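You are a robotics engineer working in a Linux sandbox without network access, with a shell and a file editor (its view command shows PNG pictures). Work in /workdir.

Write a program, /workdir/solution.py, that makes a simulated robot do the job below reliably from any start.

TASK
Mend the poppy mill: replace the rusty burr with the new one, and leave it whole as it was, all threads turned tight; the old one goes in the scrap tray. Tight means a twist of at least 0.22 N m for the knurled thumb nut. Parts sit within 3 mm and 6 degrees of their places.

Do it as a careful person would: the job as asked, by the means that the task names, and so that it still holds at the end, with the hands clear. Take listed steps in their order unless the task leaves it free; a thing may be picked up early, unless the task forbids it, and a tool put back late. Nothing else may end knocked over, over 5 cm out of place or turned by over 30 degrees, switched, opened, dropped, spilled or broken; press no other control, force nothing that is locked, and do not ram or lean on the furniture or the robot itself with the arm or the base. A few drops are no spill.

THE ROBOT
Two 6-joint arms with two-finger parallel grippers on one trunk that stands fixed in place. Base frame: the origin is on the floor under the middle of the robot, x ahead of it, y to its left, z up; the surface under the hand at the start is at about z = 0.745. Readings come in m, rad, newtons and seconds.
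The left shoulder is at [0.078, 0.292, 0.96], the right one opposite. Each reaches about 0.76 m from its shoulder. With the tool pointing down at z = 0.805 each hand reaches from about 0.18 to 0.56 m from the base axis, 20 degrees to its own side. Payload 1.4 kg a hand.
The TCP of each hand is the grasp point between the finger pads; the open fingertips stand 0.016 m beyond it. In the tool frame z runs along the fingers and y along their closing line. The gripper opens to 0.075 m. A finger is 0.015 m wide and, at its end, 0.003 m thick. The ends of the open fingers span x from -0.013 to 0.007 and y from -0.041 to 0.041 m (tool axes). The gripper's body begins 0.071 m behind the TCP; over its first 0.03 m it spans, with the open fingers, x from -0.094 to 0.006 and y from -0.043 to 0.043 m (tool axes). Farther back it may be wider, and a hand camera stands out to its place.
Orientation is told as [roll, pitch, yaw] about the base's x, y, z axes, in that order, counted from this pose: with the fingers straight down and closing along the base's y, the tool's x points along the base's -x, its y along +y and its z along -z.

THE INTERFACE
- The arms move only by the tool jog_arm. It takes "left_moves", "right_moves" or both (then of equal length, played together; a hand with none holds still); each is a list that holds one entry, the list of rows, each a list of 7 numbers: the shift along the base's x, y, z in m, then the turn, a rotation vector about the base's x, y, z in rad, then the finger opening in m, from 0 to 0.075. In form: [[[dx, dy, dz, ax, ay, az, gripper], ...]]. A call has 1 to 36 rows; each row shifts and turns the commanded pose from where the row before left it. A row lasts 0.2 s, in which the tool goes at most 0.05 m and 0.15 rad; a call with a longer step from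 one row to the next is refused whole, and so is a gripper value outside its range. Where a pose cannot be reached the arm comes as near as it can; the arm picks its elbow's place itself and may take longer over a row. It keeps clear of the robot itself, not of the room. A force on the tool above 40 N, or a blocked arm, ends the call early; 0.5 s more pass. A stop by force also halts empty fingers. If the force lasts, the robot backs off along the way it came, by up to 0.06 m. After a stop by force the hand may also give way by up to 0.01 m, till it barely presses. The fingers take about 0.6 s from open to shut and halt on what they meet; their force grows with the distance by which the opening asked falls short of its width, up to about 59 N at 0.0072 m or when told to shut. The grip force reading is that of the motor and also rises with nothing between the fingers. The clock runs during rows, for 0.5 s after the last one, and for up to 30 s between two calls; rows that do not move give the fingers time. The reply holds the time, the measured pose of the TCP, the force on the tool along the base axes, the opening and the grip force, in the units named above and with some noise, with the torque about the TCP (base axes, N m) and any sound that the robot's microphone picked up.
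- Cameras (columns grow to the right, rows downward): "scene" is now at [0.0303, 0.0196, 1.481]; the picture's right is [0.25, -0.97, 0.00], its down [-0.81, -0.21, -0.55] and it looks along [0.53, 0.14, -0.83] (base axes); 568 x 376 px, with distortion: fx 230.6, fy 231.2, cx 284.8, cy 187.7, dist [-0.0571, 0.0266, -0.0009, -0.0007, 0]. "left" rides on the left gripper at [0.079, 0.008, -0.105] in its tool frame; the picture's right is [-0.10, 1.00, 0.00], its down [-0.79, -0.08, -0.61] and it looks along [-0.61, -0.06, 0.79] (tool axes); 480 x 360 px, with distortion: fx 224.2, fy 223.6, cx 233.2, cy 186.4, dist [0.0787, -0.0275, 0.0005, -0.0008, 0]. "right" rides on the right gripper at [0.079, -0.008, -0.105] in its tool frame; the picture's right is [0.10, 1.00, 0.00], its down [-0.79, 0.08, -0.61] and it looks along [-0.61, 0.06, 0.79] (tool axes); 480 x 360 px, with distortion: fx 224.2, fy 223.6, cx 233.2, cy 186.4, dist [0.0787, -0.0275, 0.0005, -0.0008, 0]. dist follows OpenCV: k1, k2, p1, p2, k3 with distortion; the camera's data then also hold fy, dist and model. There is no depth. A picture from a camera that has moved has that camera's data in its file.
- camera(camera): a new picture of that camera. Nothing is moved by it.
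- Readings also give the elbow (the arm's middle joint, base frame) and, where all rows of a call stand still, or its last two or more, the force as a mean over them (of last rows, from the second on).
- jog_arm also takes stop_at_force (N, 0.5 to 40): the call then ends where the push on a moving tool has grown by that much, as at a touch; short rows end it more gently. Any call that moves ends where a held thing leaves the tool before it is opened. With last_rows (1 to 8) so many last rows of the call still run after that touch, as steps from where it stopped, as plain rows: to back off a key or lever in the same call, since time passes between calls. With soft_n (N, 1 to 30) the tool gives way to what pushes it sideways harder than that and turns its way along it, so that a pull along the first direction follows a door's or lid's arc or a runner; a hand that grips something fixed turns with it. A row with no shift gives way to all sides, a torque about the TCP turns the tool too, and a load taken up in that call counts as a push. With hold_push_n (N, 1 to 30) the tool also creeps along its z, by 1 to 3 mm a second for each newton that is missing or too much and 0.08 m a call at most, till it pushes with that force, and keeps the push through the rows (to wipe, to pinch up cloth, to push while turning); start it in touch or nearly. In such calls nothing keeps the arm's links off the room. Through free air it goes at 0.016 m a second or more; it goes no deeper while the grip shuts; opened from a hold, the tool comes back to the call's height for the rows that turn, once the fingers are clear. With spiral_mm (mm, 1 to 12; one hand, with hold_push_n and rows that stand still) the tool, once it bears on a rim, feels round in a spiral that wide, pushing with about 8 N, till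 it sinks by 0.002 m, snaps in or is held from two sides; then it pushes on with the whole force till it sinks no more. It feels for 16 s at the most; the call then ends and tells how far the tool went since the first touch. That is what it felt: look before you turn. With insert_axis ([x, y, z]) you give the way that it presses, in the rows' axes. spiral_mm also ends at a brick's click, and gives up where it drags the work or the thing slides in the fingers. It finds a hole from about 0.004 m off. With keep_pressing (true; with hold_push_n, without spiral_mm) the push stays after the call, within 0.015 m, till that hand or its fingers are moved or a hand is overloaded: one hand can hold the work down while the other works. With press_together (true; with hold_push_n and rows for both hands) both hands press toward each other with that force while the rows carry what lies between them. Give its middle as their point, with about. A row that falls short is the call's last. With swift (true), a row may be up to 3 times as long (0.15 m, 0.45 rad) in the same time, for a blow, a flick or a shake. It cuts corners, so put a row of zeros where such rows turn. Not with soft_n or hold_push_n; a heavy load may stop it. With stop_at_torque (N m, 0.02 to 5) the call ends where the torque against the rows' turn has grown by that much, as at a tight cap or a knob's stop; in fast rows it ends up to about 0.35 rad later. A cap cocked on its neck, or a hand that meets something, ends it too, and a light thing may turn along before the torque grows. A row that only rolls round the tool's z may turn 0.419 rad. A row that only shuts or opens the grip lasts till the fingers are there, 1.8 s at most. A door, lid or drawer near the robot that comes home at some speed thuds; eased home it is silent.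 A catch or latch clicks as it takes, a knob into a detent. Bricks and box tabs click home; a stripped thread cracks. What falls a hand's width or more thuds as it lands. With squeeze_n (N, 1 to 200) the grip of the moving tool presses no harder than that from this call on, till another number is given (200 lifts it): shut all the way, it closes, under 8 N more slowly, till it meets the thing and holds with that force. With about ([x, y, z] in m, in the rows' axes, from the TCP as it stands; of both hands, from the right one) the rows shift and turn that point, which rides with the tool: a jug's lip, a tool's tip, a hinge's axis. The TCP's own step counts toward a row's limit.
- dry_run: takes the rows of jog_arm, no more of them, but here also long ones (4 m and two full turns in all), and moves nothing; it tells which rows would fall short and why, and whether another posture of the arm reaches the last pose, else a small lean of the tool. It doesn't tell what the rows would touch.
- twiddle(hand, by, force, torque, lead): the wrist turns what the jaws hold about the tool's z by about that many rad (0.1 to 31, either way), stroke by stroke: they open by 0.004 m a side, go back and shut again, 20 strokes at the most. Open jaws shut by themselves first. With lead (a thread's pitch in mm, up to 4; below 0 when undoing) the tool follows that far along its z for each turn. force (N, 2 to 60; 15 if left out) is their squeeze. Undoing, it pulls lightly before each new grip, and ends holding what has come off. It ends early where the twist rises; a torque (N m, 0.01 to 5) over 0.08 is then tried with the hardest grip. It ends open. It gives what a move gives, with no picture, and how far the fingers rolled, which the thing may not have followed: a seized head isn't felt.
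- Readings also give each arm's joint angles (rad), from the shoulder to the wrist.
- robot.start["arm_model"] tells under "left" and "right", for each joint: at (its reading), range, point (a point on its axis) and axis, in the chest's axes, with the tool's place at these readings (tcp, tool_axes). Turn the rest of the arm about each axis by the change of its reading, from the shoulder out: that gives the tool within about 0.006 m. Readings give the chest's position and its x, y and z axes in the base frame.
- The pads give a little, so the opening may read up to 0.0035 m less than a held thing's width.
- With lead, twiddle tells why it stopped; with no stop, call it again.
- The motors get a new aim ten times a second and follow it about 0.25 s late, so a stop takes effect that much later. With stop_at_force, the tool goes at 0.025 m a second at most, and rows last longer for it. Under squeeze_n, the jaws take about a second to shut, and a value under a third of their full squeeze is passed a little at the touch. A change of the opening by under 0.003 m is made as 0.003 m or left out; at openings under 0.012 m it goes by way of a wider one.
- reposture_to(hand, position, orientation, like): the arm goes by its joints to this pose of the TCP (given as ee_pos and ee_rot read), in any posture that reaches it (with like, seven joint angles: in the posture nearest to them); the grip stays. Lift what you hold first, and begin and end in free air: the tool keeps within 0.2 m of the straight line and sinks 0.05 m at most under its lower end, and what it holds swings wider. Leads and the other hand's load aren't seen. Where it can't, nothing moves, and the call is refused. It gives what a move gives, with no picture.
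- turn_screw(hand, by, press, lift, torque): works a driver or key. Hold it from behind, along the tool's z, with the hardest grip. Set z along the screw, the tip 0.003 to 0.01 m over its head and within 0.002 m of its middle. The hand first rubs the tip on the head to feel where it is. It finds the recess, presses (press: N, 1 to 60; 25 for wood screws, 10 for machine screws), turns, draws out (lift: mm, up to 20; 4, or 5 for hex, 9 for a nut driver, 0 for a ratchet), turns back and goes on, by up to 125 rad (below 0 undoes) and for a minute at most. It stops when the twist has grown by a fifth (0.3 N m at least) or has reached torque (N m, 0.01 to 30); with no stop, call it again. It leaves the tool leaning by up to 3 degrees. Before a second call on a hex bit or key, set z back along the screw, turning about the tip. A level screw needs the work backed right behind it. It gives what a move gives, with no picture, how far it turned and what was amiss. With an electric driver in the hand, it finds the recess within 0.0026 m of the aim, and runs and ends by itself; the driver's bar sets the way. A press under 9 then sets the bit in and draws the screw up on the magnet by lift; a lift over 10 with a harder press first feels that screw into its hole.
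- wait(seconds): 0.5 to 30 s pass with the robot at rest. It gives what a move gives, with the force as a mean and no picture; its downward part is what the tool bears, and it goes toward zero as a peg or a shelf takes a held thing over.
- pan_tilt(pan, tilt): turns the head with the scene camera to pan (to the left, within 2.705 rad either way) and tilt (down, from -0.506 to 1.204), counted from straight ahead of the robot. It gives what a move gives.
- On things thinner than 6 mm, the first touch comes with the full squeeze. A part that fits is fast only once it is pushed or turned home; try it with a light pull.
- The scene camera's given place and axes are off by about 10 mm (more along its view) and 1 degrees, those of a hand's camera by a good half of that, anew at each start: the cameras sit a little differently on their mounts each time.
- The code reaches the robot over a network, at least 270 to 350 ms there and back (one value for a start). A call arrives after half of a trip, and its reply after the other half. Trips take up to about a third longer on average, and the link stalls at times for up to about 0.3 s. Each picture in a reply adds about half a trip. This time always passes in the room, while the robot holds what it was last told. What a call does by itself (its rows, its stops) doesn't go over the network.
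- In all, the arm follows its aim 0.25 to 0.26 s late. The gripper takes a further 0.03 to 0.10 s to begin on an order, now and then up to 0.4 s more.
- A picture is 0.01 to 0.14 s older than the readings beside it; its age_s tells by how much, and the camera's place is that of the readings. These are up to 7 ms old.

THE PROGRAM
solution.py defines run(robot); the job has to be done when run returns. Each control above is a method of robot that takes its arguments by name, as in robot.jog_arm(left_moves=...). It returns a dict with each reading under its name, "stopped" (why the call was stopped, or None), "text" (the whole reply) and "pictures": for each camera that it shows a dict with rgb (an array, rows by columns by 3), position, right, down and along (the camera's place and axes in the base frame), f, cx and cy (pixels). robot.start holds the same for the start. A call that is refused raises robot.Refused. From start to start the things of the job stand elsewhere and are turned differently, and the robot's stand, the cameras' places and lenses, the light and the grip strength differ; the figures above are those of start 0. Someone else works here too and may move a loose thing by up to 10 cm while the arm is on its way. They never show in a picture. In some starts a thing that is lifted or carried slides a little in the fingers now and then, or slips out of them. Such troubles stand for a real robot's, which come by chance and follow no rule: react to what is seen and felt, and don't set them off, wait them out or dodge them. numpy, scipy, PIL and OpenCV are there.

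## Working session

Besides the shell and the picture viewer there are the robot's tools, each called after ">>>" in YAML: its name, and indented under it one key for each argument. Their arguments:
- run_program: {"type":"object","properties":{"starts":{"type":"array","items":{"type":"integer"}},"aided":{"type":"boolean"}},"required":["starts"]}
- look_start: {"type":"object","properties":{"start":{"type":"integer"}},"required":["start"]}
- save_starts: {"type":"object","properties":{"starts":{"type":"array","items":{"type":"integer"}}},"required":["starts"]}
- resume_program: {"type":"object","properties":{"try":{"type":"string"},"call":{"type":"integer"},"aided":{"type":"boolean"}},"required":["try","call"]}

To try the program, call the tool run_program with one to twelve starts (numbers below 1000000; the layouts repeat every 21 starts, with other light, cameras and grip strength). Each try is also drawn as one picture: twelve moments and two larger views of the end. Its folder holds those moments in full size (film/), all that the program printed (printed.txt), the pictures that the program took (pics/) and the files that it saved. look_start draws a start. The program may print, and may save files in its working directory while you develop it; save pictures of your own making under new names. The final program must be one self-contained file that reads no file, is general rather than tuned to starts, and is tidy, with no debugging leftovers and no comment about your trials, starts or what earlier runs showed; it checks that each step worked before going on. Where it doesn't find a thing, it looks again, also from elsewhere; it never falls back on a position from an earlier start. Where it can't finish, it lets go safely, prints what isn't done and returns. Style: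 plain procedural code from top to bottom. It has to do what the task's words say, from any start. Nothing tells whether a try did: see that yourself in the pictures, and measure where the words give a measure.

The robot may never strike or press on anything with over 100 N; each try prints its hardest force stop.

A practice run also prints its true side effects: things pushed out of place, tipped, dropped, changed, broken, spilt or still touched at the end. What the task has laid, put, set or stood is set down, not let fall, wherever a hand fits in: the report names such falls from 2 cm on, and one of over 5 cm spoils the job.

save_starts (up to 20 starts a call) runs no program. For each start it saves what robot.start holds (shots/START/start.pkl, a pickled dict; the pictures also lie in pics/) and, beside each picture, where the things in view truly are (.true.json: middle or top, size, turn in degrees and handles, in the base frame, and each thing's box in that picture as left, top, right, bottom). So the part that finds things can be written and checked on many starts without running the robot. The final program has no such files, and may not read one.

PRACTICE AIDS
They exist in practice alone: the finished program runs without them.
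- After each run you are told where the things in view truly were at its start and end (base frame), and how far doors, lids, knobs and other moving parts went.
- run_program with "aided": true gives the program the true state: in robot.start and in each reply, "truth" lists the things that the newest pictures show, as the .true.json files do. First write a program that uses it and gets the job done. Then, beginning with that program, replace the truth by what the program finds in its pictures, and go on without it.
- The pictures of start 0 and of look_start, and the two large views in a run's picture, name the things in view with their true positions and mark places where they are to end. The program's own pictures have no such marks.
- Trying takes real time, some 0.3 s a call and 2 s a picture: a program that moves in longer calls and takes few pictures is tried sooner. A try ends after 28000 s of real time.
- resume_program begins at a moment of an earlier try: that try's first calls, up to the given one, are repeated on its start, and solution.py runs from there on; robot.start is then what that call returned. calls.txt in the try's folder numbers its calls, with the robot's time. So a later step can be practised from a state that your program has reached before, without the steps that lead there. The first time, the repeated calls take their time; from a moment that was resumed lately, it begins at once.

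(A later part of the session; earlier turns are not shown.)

```bash
cd /workdir && for d in runs/03[5-9]* runs/04[0-9]* runs/051*; do [ -f $d/log.txt ] && echo $d $(grep "=== step" $d/log.txt | awk '{printf "%s:%s ",$5,$1}'); done | awk 'NF>8' | cut -c1-200; cat exp_col.py exp_cap.py | head -60
```

```text
runs/037_start11 0:0 1:15 2:30 3:106 4:121 5:140 6:158 7:179 8:211 9:263 10:297 11:339 12:363 13:397 14:471 15:496
runs/037_start12 0:0 1:15 2:36 3:134 4:154 5:171 6:191 7:211 8:280 9:374 10:415 11:462 12:488 13:517 14:628 15:666
runs/037_start18 0:0 1:15 2:31 3:97 4:119 5:136 6:154 7:169 8:205 9:274 10:311 11:359 12:385 13:416 14:490 15:548
runs/037_start19 0:0 1:15 2:30 3:98 4:115 5:130 6:149 7:166 8:197 9:252 10:274 11:446 12:470 13:495 14:571 15:597
runs/037_start2 0:0 1:15 2:30 3:93 4:109 5:124 6:139 7:154 8:187 9:260 10:288 11:322 12:345 13:366 14:442 15:464
runs/037_start21 0:0 1:15 2:30 3:103 4:122 5:140 6:155 7:173 8:203 9:270 10:307 11:358 12:391 13:414 14:502 15:545
runs/037_start22 0:0 1:15 2:30 3:99 4:115 5:133 6:150 7:167 8:199 9:262 10:291 11:332 12:352 13:375 14:453 15:477
runs/037_start26 0:0 1:15 2:32 3:115 4:136 5:157 6:177 7:195 8:225 9:328 10:364 11:431 12:459 13:488 14:591 15:617
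runs/037_start29 0:0 1:15 2:30 3:126 4:144 5:163 6:199 7:220 8:253 9:329 10:357 11:394 12:440 13:489 14:588 15:616
runs/037_start3 0:0 1:15 2:30 3:96 4:111 5:129 6:144 7:159 8:193 9:246 10:275 11:494 12:531 13:562 14:636 15:676
runs/037_start30 0:0 1:15 2:32 3:119 4:138 5:156 6:177 7:195 8:228 9:288 10:312 11:353 12:378 13:402 14:500 15:524
runs/041_start25 0:0 1:15 2:30 3:107 4:125 5:146 6:161 7:177 8:207 9:268 10:291 11:331 12:357 13:380 14:457 15:496
runs/041_start27 0:0 1:15 2:34 3:118 4:135 5:153 6:171 7:189 8:217 9:271 10:294 11:373 12:400 13:426 14:516 15:574
runs/041_start28 0:0 1:15 2:30 3:103 4:118 5:137 6:152 7:170 8:199 9:254 10:276 11:312 12:336 13:369 14:444 15:470
runs/041_start31 0:0 1:15 2:31 3:106 4:121 5:138 6:155 7:170 8:205 9:269 10:299 11:345 12:370 13:394 14:474 15:499
runs/041_start33 0:0 1:15 2:34 3:134 4:149 5:169 6:186 7:209
runs/041_start34 0:0 1:15 2:30 3:98 4:120 5:137 6:154 7:169 8:196 9:277 10:305 11:347 12:374 13:405 14:475 15:501
runs/041_start35 0:0 1:15 2:30 3:96 4:113 5:129 6:147 7:164 8:195 9:253 10:280 11:331 12:354 13:388 14:465 15:493
runs/041_start36 0:0 1:15 2:30 3:117 4:132 5:147 6:165 7:181 8:210 9:280 10:309 11:353 12:378 13:413 14:503 15:539
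runs/041_start37 0:0 1:15 2:34 3:99 4:118 5:135 6:170 7:186 8:217 9:296 10:320 11:359 12:387 13:419 14:497 15:535
runs/041_start38 0:0 1:15 2:30 3:127 4:142 5:162 6:180 7:198 8:230 9:298 10:324 11:365 12:400 13:461
runs/041_start39 0:0 1:15 2:30 3:98 4:113 5:128 6:144 7:165 8:203 9:278 10:302 11:338 12:361 13:390 14:463 15:502
runs/041_start40 0:0 1:15 2:30 3:102 4:118 5:139 6:157 7:175 8:241 9:321 10:343 11:382 12:408 13:432 14:503 15:540
runs/048_start1 0:0 1:15 2:29 3:96 4:178 5:205 6:327 7:406 8:430
runs/048_start12 0:0 1:15 2:32 3:132 4:219 5:258 6:363 7:469 8:522
runs/048_start2 0:0 1:15 2:29 3:91 4:174 5:196 6:294 7:364 8:388
runs/048_start7 0:0 1:15 2:29 3:91 4:187 5:213 6:237 7:311 8:335
runs/051_start118 0:0 1:15 2:29 3:95 4:111 5:128 6:142 7:157 8:188 9:273
runs/051_start120 0:0 1:15 2:29 3:114 4:128 5:142 6:161 7:179 8:213 9:265
import numpy as np
from exp_cap import tilt
def main(sol,r):
    """take off the cap, nut and collar; turn the collar and nut over by hand; then let the program deal with them"""
    sol.set_up(r); W=sol.world; res=[]
    for step,parts,_ in sol.plan()[:4]:
        if not sol.attempt(step,parts): return
    for part,name in ((W.collar,'thrust collar'),(W.nut,'knurled thumb nut')):
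        n=r.n
        try:
            sol.tumble(part); n=r.n; sol.stand_up(part); res.append((part.name,tilt(r,name),r.n-n))
        except sol.Trouble as e:
            res.append(str(e)); sol.recover([part]); res.append((part.name,tilt(r,name),r.n-n))
    print(res)
    sol.world.hopper.place='mill'
    for step,parts,_ in sol.plan()[11:]:
        if not sol.attempt(step,parts): return
    print('done',[(k,tilt(r,k)) for k in('thrust collar','knurled thumb nut','axle cap')])
import numpy as np, pickle, copy
def snap(sol,r,part,tag,out):
    W=sol.world; arm=W.left; DEG=sol.DEG
    for yaw,lean,h in ((100,-22,0.06),(-100,-22,0.06),(0,5,0.21),(70,5,0.21)):
        try:
            sol.gaze(arm,part.p,yaw*DEG,lean*DEG,h)
        except sol.Trouble as e:
            r.log('gaze fail',yaw,e); continue
        view=sol.look(arm); view=sol.only(view,part)
        t=r.seen.get({'cap':'axle cap','collar':'thrust collar'}[part.name]); m=r.truth['poppy mill foot']
        r.log('snap',tag,yaw,t and (t['centre'],t['yaw'],t['tilt']),part.p*1000)
        out.append(dict(tag=tag,gaze=(yaw,lean,h),view=sol.altered(view,rgb=view.rgb.astype(np.uint8),logs=None),part=sol.altered(part,holder=None),truth=t,mill=m,foot=W.foot.p,n=r.n))
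        pickle.dump(out,open('snaps.pkl','wb'))
def take(sol,part):
    arm=sol.world.left
    return sol.pick_up(arm,part,lambda: sol.any_attitude(arm,part))
def lay(sol,r,part,turn_by):
    W=sol.world; arm=W.left; DEG=sol.DEG; UP=sol.UP; att=sol.attitude
    forth,back=sol.LEAN_FORTH,sol.LEAN_BACK
    yaw=sol.first((y for y,_ in (sol.ahead(arm,part.p,[0])*2)[turn_by:] if all(any(sol.attitudes(arm,part,part.p,[(y,l)])) for l in (forth,back))),'lay')
    grip=part.p+0.0105*UP
    sol.travel(arm,grip+0.04*UP,att(yaw,forth)); sol.find_on_table(arm,part); grip=part.p+0.0105*UP; arm.opening=sol.opening_for(part)
    sol.reach_down(arm,grip,att(yaw,forth),0.002)
    if not sol.grasp(arm,part): raise sol.Trouble('lay grasp')
    sol.go(arm,grip+0.025*UP,arm.R,step=0.015,free=False); sol.go(arm,grip+0.025*UP,att(yaw,back))
    sol.go(arm,np.r_[grip[:2],part.width/2-0.001],att(yaw,back),step=0.008,push=2.5); sol.press(arm,5)
    sol.release(arm,'table',arm.p*[1,1,0]); sol.go(arm,arm.p+0.04*UP,att(yaw,-20*DEG))
    r.log('laid with hand yaw',yaw/DEG)

def tilt(r,name): return r.truth[name]['tilt']
def main(sol,r):
    import dev
    sol.set_up(r); W=sol.world; res=[]
    for step,parts,_ in sol.plan()[:2]:
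        if not sol.attempt(step,parts): return
    k=int(W.foot.p[1]*1e4)%9
    for i in range(2):
        n=r.n
        try:
            lay(sol,r,W.cap,(k+5*i)%13); W.cap.R=sol.turn((sol.yaw_of(W.left.R)+np.pi*i)*sol.UP) if i else sol.turn(k*sol.UP)
            n=r.n; sol.stand_up(W.cap); res.append((tilt(r,'axle cap'),r.n-n))
        except sol.Trouble as e:
```

```bash
cd /workdir && cat > exp_drop.py <<'EOF'
import numpy as np, pickle
from hooks import TRUE
def main(sol,r):
    """drop each small part somewhere over the mill and note where it comes to rest"""
    sol.set_up(r); W=sol.world; arm=W.left; res=[]; UP=sol.UP
    if not sol.attempt(sol.survey,[]): return
    rng=np.random.default_rng(int(W.foot.p[1]*1e6))
    def park(part,near):
        out=sol.bearing(arm,W.foot.p); yaw=sol.yaw_of(arm.R)
        rad=rng.uniform(.008,.06); ang=yaw if rng.random()<.4 else out+np.pi+rng.uniform(-.9,.9)
        sol.go(arm,*sol.held_pose(arm,W.foot.p+rad*sol.heading(ang)+(sol.AXLE_TOP+.014)*UP,yaw),step=.02)
        arm.part=None; arm.load=0.; part.place='gone'; sol.set_fingers(arm,sol.opening_for(part)); r.wait(seconds=2.)
        sol.find_mill(); r.spy()
        t=r.seen.get(TRUE[part.name]); m=r.truth['poppy mill foot']
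        if t:
            c=(np.array(t['centre'])-np.r_[m['centre'][:2],.745])*1000
            res.append(f"{part.name} from r={rad*1000:.0f}: r={np.hypot(*c[:2]):.0f} z={c[2]:.0f} tilt={t['tilt']} n={r.n}")
        else: res.append(f"{part.name} from r={rad*1000:.0f}: unseen n={r.n}")
    sol.park=park
    for step,parts,_ in sol.plan()[1:4]:
        if not sol.attempt(step,parts): break
    print(' | '.join(res))
EOF
./go.sh "spy=True,main=exp_drop.main" "import exp_drop"
```

```text
(no output)
```

>>> run_program:
  starts: [0,1,2,3,4,5]
  aided: true

```text
start 0: the program ran to its end; ended at 250 s after 125 calls; force stops 0; side effects: none; picture: runs/053_start0/film.png
truly, at the start (base frame, m): poppy mill foot middle [0.441, 0.165, 0.821], turned -83.0 degrees; new burr middle [0.528, 0.369, 0.757], turned -105.0 degrees; dark runner middle [0.441, 0.165, 0.809], turned -83.0 degrees; brass hopper middle [0.441, 0.165, 0.837], turned -83.0 degrees; mill crank middle [0.445, 0.131, 0.868], turned -83.0 degrees; thrust collar middle [0.441, 0.165, 0.867], turned -83.0 degrees; knurled thumb nut middle [0.441, 0.165, 0.88], turned -83.0 degrees; axle cap middle [0.441, 0.165, 0.896], turned -83.0 degrees; rusty burr middle [0.441, 0.165, 0.793], turned -83.0 degrees; scrap top [0.543, -0.088, 0.749], turned -113.0 degrees; serviette middle [0.544, -0.363, 0.766], its own corners [[0.512, -0.341, 0.746], [0.521, -0.447, 0.746], [0.634, -0.363, 0.757], [0.534, -0.266, 0.746]], 22% lying open; scrap tray middle [0.543, -0.088, 0.756], turned -113.0 degrees; spares board middle [0.528, 0.369, 0.75], turned -105.0 degrees
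truly, at the end (base frame, m): poppy mill foot middle [0.441, 0.165, 0.821], turned -83.0 degrees; new burr middle [0.528, 0.369, 0.757], turned -105.0 degrees; dark runner middle [0.441, 0.165, 0.809], turned -83.0 degrees; brass hopper middle [0.441, 0.165, 0.837], turned -83.0 degrees; mill crank middle [0.445, 0.131, 0.868], turned -83.0 degrees; thrust collar middle [0.518, 0.367, 0.769], turned -116.0 degrees; knurled thumb nut middle [0.449, 0.416, 0.752], turned -173.0 degrees; axle cap middle [0.386, 0.244, 0.753], turned 170.0 degrees; rusty burr middle [0.441, 0.165, 0.793], turned -83.0 degrees; scrap top [0.543, -0.088, 0.749], turned -113.0 degrees; spares board middle [0.528, 0.369, 0.75], turned -105.0 degrees; scrap tray middle [0.543, -0.088, 0.756], turned -113.0 degrees; mill leaflet middle [0.756, 0.094, 0.878], turned -91.0 degrees; serviette middle [0.544, -0.363, 0.766], its own corners [[0.512, -0.341, 0.746], [0.521, -0.447, 0.746], [0.634, -0.363, 0.757], [0.534, -0.266, 0.746]], 22% lying open
cap from r=35: r=96 z=8 tilt=180 n=30 | nut from r=32: r=251 z=7 tilt=180 n=104 | collar from r=41: r=216 z=24 tilt=180 n=125
calls 125 t 248.9 real 548

start 1: the program ran to its end; ended at 249 s after 117 calls; force stops 0; side effects: pm cap on the floor; picture: runs/053_start1/film.png
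truly, at the start (base frame, m): poppy mill foot middle [0.456, 0.171, 0.821], turned -109.0 degrees; new burr middle [0.5, 0.398, 0.757], turned -30.0 degrees; dark runner middle [0.456, 0.171, 0.809], turned -109.0 degrees; brass hopper middle [0.456, 0.171, 0.837], turned -109.0 degrees; mill crank middle [0.445, 0.14, 0.868], turned -109.0 degrees; thrust collar middle [0.456, 0.171, 0.867], turned -109.0 degrees; knurled thumb nut middle [0.456, 0.171, 0.88], turned -109.0 degrees; axle cap middle [0.456, 0.171, 0.896], turned -109.0 degrees; rusty burr middle [0.456, 0.171, 0.793], turned -109.0 degrees; scrap top [0.504, -0.092, 0.749], turned -102.0 degrees; serviette middle [0.544, -0.363, 0.766], its own corners [[0.512, -0.341, 0.746], [0.521, -0.447, 0.746], [0.634, -0.363, 0.757], [0.534, -0.266, 0.746]], 22% lying open; scrap tray middle [0.504, -0.092, 0.756], turned -102.0 degrees; spares board middle [0.527, 0.38, 0.75], turned -79.0 degrees
truly, at the end (base frame, m): poppy mill foot middle [0.456, 0.171, 0.821], turned -109.0 degrees; new burr middle [0.5, 0.398, 0.757], turned -30.0 degrees; dark runner middle [0.456, 0.171, 0.809], turned -109.0 degrees; brass hopper middle [0.456, 0.171, 0.837], turned -109.0 degrees; mill crank middle [0.444, 0.139, 0.868], turned -109.0 degrees; thrust collar middle [0.5, 0.286, 0.751], turned 157.0 degrees; knurled thumb nut middle [0.495, 0.206, 0.774], turned -140.0 degrees; rusty burr middle [0.456, 0.171, 0.793], turned -109.0 degrees; scrap top [0.504, -0.092, 0.749], turned -102.0 degrees; spares board middle [0.527, 0.38, 0.75], turned -79.0 degrees; scrap tray middle [0.504, -0.092, 0.756], turned -102.0 degrees; mill leaflet middle [0.776, 0.202, 0.878], turned -89.0 degrees; serviette middle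 [0.544, -0.363, 0.766], its own corners [[0.512, -0.341, 0.746], [0.521, -0.447, 0.746], [0.634, -0.363, 0.757], [0.534, -0.266, 0.746]], 22% lying open
cap from r=10: unseen n=30 | nut from r=58: r=52 z=29 tilt=13 n=100 | collar from r=33: r=123 z=6 tilt=180 n=117
calls 117 t 247.0 real 543

start 2: the program ran to its end; ended at 232 s after 108 calls; force stops 0; side effects: pm collar on the floor; picture: runs/053_start2/film.png
truly, at the start (base frame, m): poppy mill foot middle [0.309, 0.133, 0.821], turned -77.0 degrees; new burr middle [0.524, 0.298, 0.757], turned -91.0 degrees; dark runner middle [0.309, 0.132, 0.809], turned -77.0 degrees; brass hopper middle [0.309, 0.132, 0.837], turned -77.0 degrees; mill crank middle [0.317, 0.1, 0.868], turned -77.0 degrees; knurled thumb nut middle [0.309, 0.133, 0.88], turned -77.0 degrees; axle cap middle [0.309, 0.133, 0.896], turned -77.0 degrees; rusty burr middle [0.309, 0.132, 0.793], turned -77.0 degrees; scrap top [0.498, -0.144, 0.749], turned -95.0 degrees; serviette middle [0.544, -0.413, 0.766], its own corners [[0.512, -0.391, 0.746], [0.521, -0.497, 0.746], [0.634, -0.413, 0.757], [0.534, -0.316, 0.746]], 22% lying open; scrap tray middle [0.498, -0.144, 0.756], turned -95.0 degrees; spares board middle [0.524, 0.298, 0.75], turned -91.0 degrees
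truly, at the end (base frame, m): poppy mill foot middle [0.309, 0.133, 0.821], turned -77.0 degrees; dark runner middle [0.309, 0.133, 0.809], turned -77.0 degrees; brass hopper middle [0.309, 0.133, 0.837], turned -77.0 degrees; mill crank middle [0.317, 0.099, 0.868], turned -77.0 degrees; knurled thumb nut middle [0.373, 0.225, 0.752], turned 48.0 degrees; axle cap middle [0.335, 0.497, 0.756], turned 111.0 degrees; rusty burr middle [0.309, 0.133, 0.793], turned -77.0 degrees; scrap top [0.498, -0.144, 0.749], turned -95.0 degrees; spares board middle [0.524, 0.298, 0.75], turned -91.0 degrees; serviette middle [0.544, -0.413, 0.766], its own corners [[0.512, -0.391, 0.746], [0.521, -0.497, 0.746], [0.634, -0.413, 0.757], [0.534, -0.316, 0.746]], 22% lying open; scrap tray middle [0.498, -0.144, 0.756], turned -95.0 degrees
cap from r=35: r=365 z=11 tilt=125 n=30 | nut from r=32: r=112 z=7 tilt=0 n=93 | collar from r=41: unseen n=108
calls 108 t 230.3 real 522

start 3: the program ran to its end; ended at 232 s after 108 calls; force stops 0; side effects: none; picture: runs/053_start3/film.png
truly, at the start (base frame, m): poppy mill foot middle [0.486, 0.23, 0.821], turned -114.0 degrees; new burr middle [0.553, 0.46, 0.757], turned 147.0 degrees; dark runner middle [0.486, 0.23, 0.809], turned -114.0 degrees; brass hopper middle [0.486, 0.23, 0.837], turned -114.0 degrees; mill crank middle [0.473, 0.199, 0.868], turned -114.0 degrees; thrust collar middle [0.486, 0.23, 0.867], turned -114.0 degrees; knurled thumb nut middle [0.486, 0.23, 0.88], turned -114.0 degrees; axle cap middle [0.486, 0.23, 0.896], turned -114.0 degrees; rusty burr middle [0.486, 0.23, 0.793], turned -114.0 degrees; scrap top [0.496, -0.053, 0.749], turned -81.0 degrees; serviette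 middle [0.544, -0.313, 0.766], its own corners [[0.512, -0.291, 0.746], [0.521, -0.397, 0.746], [0.634, -0.313, 0.757], [0.534, -0.216, 0.746]], 22% lying open; scrap tray middle [0.496, -0.053, 0.756], turned -81.0 degrees; spares board middle [0.528, 0.442, 0.75], turned -105.0 degrees
truly, at the end (base frame, m): poppy mill foot middle [0.486, 0.23, 0.821], turned -114.0 degrees; new burr middle [0.553, 0.46, 0.757], turned 147.0 degrees; dark runner middle [0.486, 0.23, 0.809], turned -114.0 degrees; brass hopper middle [0.486, 0.23, 0.837], turned -115.0 degrees; mill crank middle [0.472, 0.199, 0.868], turned -115.0 degrees; thrust collar middle [0.194, 0.327, 0.751], turned -170.0 degrees; knurled thumb nut middle [0.153, 0.213, 0.762], turned -4.0 degrees; axle cap middle [0.467, 0.267, 0.774], turned 169.0 degrees; rusty burr middle [0.486, 0.23, 0.793], turned -114.0 degrees; scrap top [0.496, -0.053, 0.749], turned -81.0 degrees; spares board middle [0.528, 0.442, 0.75], turned -105.0 degrees; mill leaflet middle [0.773, 0.172, 0.878], turned -98.0 degrees; scrap tray middle [0.496, -0.053, 0.756], turned -81.0 degrees; serviette middle [0.544, -0.313, 0.766], its own corners [[0.512, -0.291, 0.746], [0.521, -0.397, 0.746], [0.634, -0.313, 0.757], [0.534, -0.216, 0.746]], 22% lying open
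cap from r=58: r=42 z=29 tilt=90 n=30 | nut from r=8: r=333 z=17 tilt=90 n=93 | collar from r=34: r=308 z=6 tilt=0 n=108
calls 108 t 231.0 real 513

start 4: the program ran to its end; ended at 262 s after 123 calls; force stops 0; side effects: none; picture: runs/053_start4/film.png
truly, at the start (base frame, m): poppy mill foot middle [0.456, 0.07, 0.821], turned -70.0 degrees; new burr middle [0.541, 0.294, 0.757], turned -143.0 degrees; dark runner middle [0.456, 0.07, 0.809], turned -70.0 degrees; brass hopper middle [0.456, 0.07, 0.837], turned -70.0 degrees; mill crank middle [0.468, 0.038, 0.868], turned -70.0 degrees; thrust collar middle [0.456, 0.07, 0.867], turned -70.0 degrees; knurled thumb nut middle [0.456, 0.07, 0.88], turned -70.0 degrees; axle cap middle [0.456, 0.07, 0.896], turned -70.0 degrees; rusty burr middle [0.456, 0.07, 0.793], turned -70.0 degrees; scrap top [0.506, -0.124, 0.749], turned -77.0 degrees; scrap tray middle [0.506, -0.124, 0.756], turned -77.0 degrees; spares board middle [0.52, 0.3, 0.75], turned -89.0 degrees; blue shorts middle [0.589, 0.625, 0.78], its own corners (two of the hem, then the upper outer ends) [[0.548, 0.633, 0.746], [0.56, 0.534, 0.746], [0.671, 0.524, 0.75], [0.702, 0.653, 0.748]], the middle of its top edge [0.618, 0.561, 0.746], 18% lying open
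truly, at the end (base frame, m): poppy mill foot middle [0.456, 0.07, 0.821], turned -70.0 degrees; new burr middle [0.541, 0.294, 0.757], turned -143.0 degrees; dark runner middle [0.456, 0.07, 0.809], turned -70.0 degrees; brass hopper middle [0.456, 0.069, 0.837], turned -70.0 degrees; mill crank middle [0.468, 0.037, 0.868], turned -70.0 degrees; thrust collar middle [0.387, 0.205, 0.756], turned -59.0 degrees; knurled thumb nut middle [0.475, 0.153, 0.752], turned -9.0 degrees; axle cap middle [0.471, 0.105, 0.773], turned -69.0 degrees; rusty burr middle [0.456, 0.07, 0.793], turned -70.0 degrees; scrap top [0.506, -0.124, 0.749], turned -77.0 degrees; scrap tray middle [0.506, -0.124, 0.756], turned -77.0 degrees; spares board middle [0.52, 0.3, 0.75], turned -89.0 degrees; serviette middle [0.544, -0.413, 0.766], its own corners [[0.512, -0.391, 0.746], [0.52, -0.498, 0.746], [0.634, -0.413, 0.757], [0.534, -0.316, 0.746]], 22% lying open; mill leaflet middle [0.792, 0.171, 0.878], turned -94.0 degrees
cap from r=42: r=38 z=28 tilt=0 n=30 | nut from r=56: r=85 z=7 tilt=0 n=104 | collar from r=17: r=152 z=11 tilt=90 n=123
calls 123 t 260.8 real 604

start 5: the program ran to its end; ended at 299 s after 146 calls; force stops 0; side effects: none; picture: runs/053_start5/film.png
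truly, at the start (base frame, m): poppy mill foot middle [0.504, 0.134, 0.821], turned -103.0 degrees; new burr middle [0.534, 0.31, 0.757], turned -107.0 degrees; dark runner middle [0.504, 0.134, 0.809], turned -103.0 degrees; brass hopper middle [0.504, 0.134, 0.837], turned -103.0 degrees; mill crank middle [0.497, 0.101, 0.868], turned -103.0 degrees; thrust collar middle [0.504, 0.134, 0.867], turned -103.0 degrees; knurled thumb nut middle [0.504, 0.134, 0.88], turned -103.0 degrees; axle cap middle [0.504, 0.134, 0.896], turned -103.0 degrees; rusty burr middle [0.504, 0.134, 0.793], turned -103.0 degrees; scrap top [0.536, -0.087, 0.749], turned -65.0 degrees; scrap tray middle [0.536, -0.087, 0.756], turned -65.0 degrees; spares board middle [0.534, 0.31, 0.75], turned -107.0 degrees
truly, at the end (base frame, m): poppy mill foot middle [0.504, 0.134, 0.821], turned -103.0 degrees; new burr middle [0.534, 0.31, 0.757], turned -107.0 degrees; dark runner middle [0.505, 0.133, 0.809], turned -103.0 degrees; brass hopper middle [0.505, 0.134, 0.837], turned -103.0 degrees; mill crank middle [0.497, 0.1, 0.868], turned -103.0 degrees; thrust collar middle [0.31, -0.045, 0.751], turned 70.0 degrees; knurled thumb nut middle [0.391, 0.194, 0.752], turned -18.0 degrees; axle cap middle [0.472, 0.168, 0.773], turned -104.0 degrees; rusty burr middle [0.505, 0.133, 0.793], turned -103.0 degrees; scrap top [0.536, -0.087, 0.749], turned -65.0 degrees; spares board middle [0.534, 0.31, 0.75], turned -107.0 degrees; mill leaflet middle [0.769, 0.207, 0.878], turned -82.0 degrees; scrap tray middle [0.536, -0.087, 0.756], turned -65.0 degrees; serviette middle [0.544, -0.363, 0.766], its own corners [[0.512, -0.341, 0.746], [0.521, -0.447, 0.746], [0.634, -0.363, 0.757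], [0.534, -0.266, 0.746]], 22% lying open
111 Trouble: the left hand cannot reach.
cap from r=49: r=47 z=28 tilt=0 n=36 | collar from r=55: r=264 z=6 tilt=0 n=146
calls 146 t 297.7 real 627
```

```bash
cd /workdir && (OMP_NUM_THREADS=1 python mock.py 0 > /tmp/m0.txt 2>&1 &  OMP_NUM_THREADS=1 python mock.py 1 > /tmp/m1.txt 2>&1; wait); tail -n 25 /tmp/m0.txt | cut -c1-220; tail -n 25 /tmp/m1.txt | cut -c1-220; sed -n 60,100p mock.py | cut -c1-220
```

```text
Traceback (most recent call last):
  File "/workdir/mock.py", line 93, in <module>
    res=P.starmap(mock,[(k,s) for s in range(int(sys.argv[1]),int(sys.argv[2])) for k in range(20)])
                                                                  ~~~~~~~~^^^
IndexError: list index out of range
Traceback (most recent call last):
  File "/workdir/mock.py", line 93, in <module>
    res=P.starmap(mock,[(k,s) for s in range(int(sys.argv[1]),int(sys.argv[2])) for k in range(20)])
                                                                  ~~~~~~~~^^^
IndexError: list index out of range
    release=sol.release
    def rel(arm,place,p):
        t=arm.part; release(arm,place,p); true[t.name]=(p+np.r_[rng.normal(0,.003,2),0],sol.yaw_of(t.R)+rng.normal(0,.02))
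        if verbose: print('   ',t.name,place,(p*1000).round(),'yaw',round(np.degrees(sol.yaw_of(arm.R))),'rel',round(np.degrees(sol.wrap(sol.yaw_of(arm.R)-sol.bearing(arm,p)))),'lean',round(np.degrees(np.arcsin(arm.R[:,2
        if place=='table' and step[0].startswith('putting on'): relays.append(t.name[:3])
    def creep(arm,change,way): n[0]+=1.2; drive(arm,[arm.q+change]); return way
    def drop(seat,yaw):
        a=W.left
        for e in(14,-14,0):
            if sol.joints_for(a,*sol.held_pose(a,W.foot.p+(seat+.014)*UP,yaw+e*sol.DEG))[1]>0 or not e: sol.try_on_pins(seat,yaw+e*sol.DEG)
            else: note('no room for turn',e)
    def look(arm): n[0]+=.6; return NS()
    relays=[]; sol.LOAD_SAG=sol.LOAD_SAG*0
    vars(sol).update(drive=drive,creep=creep,rock=lambda a,p:None,drop_onto_pins=drop,nudge=nudge,set_fingers=fingers,press=lambda a,p:None,find_from_head=head,sight=sight,measure_yaw=yaw,look=look,sight_held=lambda a,v:
        twist=lambda a:.5*(W.nut.p[2]<=W.nut.seat+1e-6))
    ok=True; t0=time.time(); W.body_margin=0.
    if os.environ.get('FLIP'):
        put=sol.put_on
        def put2(part):
            if part is W.nut:
                a=W.left; yaw,lean=sol.mill_attitude(part); sol.fetch(part,yaw,lean); sol.thread_on(part,yaw); step[0]='flip'; sol.park(part,part.p); sol.tumble(part); sol.gaze(a,part.p*[1,1,0],100*sol.DEG,-22*sol.DEG,.0
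            put(part)
        sol.put_on=put2
    for f,parts,words in sol.plan():
        step[0]=words
        try: f(*parts)
        except sol.Trouble as e: out.append(f'FAIL {words}: {e} '+' < '.join(x.name for x in traceback.extract_tb(e.__traceback__)[:0:-1])); ok=False; break
    return ok,f'{k}/{seed} mill {(L["foot"][0]*1000).round()} {"ok" if ok else "FAILED"} t={n[0]:.0f} cpu={time.time()-t0:.0f} relays={relays}'+''.join('\n      '+s for s in out)
if __name__=='__main__':
    if sys.argv[1]=='v': print(mock(int(sys.argv[2]),int(sys.argv[3]),verbose=True)[1])
    else:
        from multiprocessing import Pool
        with Pool(2) as P:
            res=P.starmap(mock,[(k,s) for s in range(int(sys.argv[1]),int(sys.argv[2])) for k in range(20)])
        for ok,t in res:
            if '\n' in t or len(sys.argv)>3: print(t)
        print(sum(ok for ok,_ in res),'of',len(res))
```

```bash
cd /workdir && cat > /tmp/e2.py <<'EOF'
s=open('/workdir/mock.py').read()
if 'rises' not in s:
    s=s.replace("    ok=True; t0=time.time()","""    carry=sol.carry_over_axle; rises=[]
    def carry2(yaw):
        a=W.left
        for rise in (.02,.016,.012,.009,0):
            if min(sol.joints_for(a,*sol.held_pose(a,np.r_[p[:2],sol.AXLE_TOP+rise],yaw))[1] for p in(a.part.p,W.foot.p))>.01: break
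        rises.append(round(rise*1000)); carry(yaw)
    sol.carry_over_axle=carry2
    ok=True; t0=time.time()""").replace("relays={relays}","relays={relays} rises={rises}")
    open('/workdir/mock.py','w').write(s)
EOF
python /tmp/e2.py; OMP_NUM_THREADS=1 python mock.py 0 1 all | cut -c1-170
```

```text
0/0 mill [444. 160.] ok t=810 cpu=7 relays=['new'] rises=[20, 20, 20, 20, 20, 20]
1/0 mill [456. 180.] ok t=812 cpu=8 relays=['new'] rises=[20, 20, 20, 20, 20, 20]
2/0 mill [304. 129.] ok t=813 cpu=8 relays=['new'] rises=[20, 20, 20, 20, 20, 20]
3/0 mill [478. 225.] ok t=814 cpu=9 relays=['new'] rises=[20, 20, 20, 20, 20, 20]
4/0 mill [465.  70.] ok t=867 cpu=9 relays=['new'] rises=[12, 12, 20, 20, 16, 20]
5/0 mill [510. 140.] ok t=860 cpu=9 relays=['new'] rises=[20, 20, 20, 20, 20, 20]
      putting on the hopper: no room for turn 14
6/0 mill [474. 159.] ok t=815 cpu=8 relays=['new'] rises=[20, 20, 20, 20, 20, 20]
7/0 mill [383.  69.] ok t=811 cpu=8 relays=['new'] rises=[20, 20, 20, 20, 20, 20]
8/0 mill [447.  31.] ok t=868 cpu=9 relays=['new'] rises=[20, 16, 20, 20, 20, 20]
9/0 mill [476.  44.] ok t=870 cpu=9 relays=['new'] rises=[16, 16, 20, 20, 20, 20]
10/0 mill [488. 122.] ok t=868 cpu=10 relays=['new'] rises=[20, 20, 9, 20, 20, 20]
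      putting on the hopper: not in view mill @ [224.   2.]
11/0 mill [446. 112.] ok t=808 cpu=7 relays=['new'] rises=[20, 20, 20, 20, 20, 20]
12/0 mill [435. -25.] ok t=875 cpu=11 relays=['new'] rises=[20, 20, 20, 20, 20, 20]
      taking off the nut: not in view mill @ [225.   8.]
      turning the nut tight: not in view mill @ [225.   8.]
13/0 mill [446. 191.] ok t=815 cpu=9 relays=['new'] rises=[20, 20, 20, 20, 20, 20]
14/0 mill [497. 181.] ok t=832 cpu=9 relays=['new'] rises=[20, 20, 20, 20, 20, 20]
15/0 mill [474.  71.] ok t=873 cpu=10 relays=['new'] rises=[20, 20, 20, 20, 20, 20]
16/0 mill [454. 111.] ok t=828 cpu=8 relays=['new', 'hop'] rises=[20, 20, 20, 20, 20, 20]
      putting on the hopper: no room for turn 14
17/0 mill [529. 166.] ok t=863 cpu=9 relays=['new'] rises=[16, 16, 20, 20, 20, 20]
18/0 mill [440. 159.] ok t=812 cpu=8 relays=['new'] rises=[20, 20, 20, 20, 20, 20]
19/0 mill [464. 159.] ok t=808 cpu=8 relays=['new'] rises=[20, 20, 20, 20, 20, 20]
20 of 20
```

```bash
cd /workdir && python -c "import dev;open('solution.py','w').write(dev.source())" && cp solution.py versions/v3.py && python -c "import ast;ast.parse(open('solution.py').read())" && wc -l solution.py && awk 'length>130{print FILENAME": "FNR": "length}' solution.py
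```

```text
1916 solution.py
solution.py: 915: 134
solution.py: 1210: 132
```

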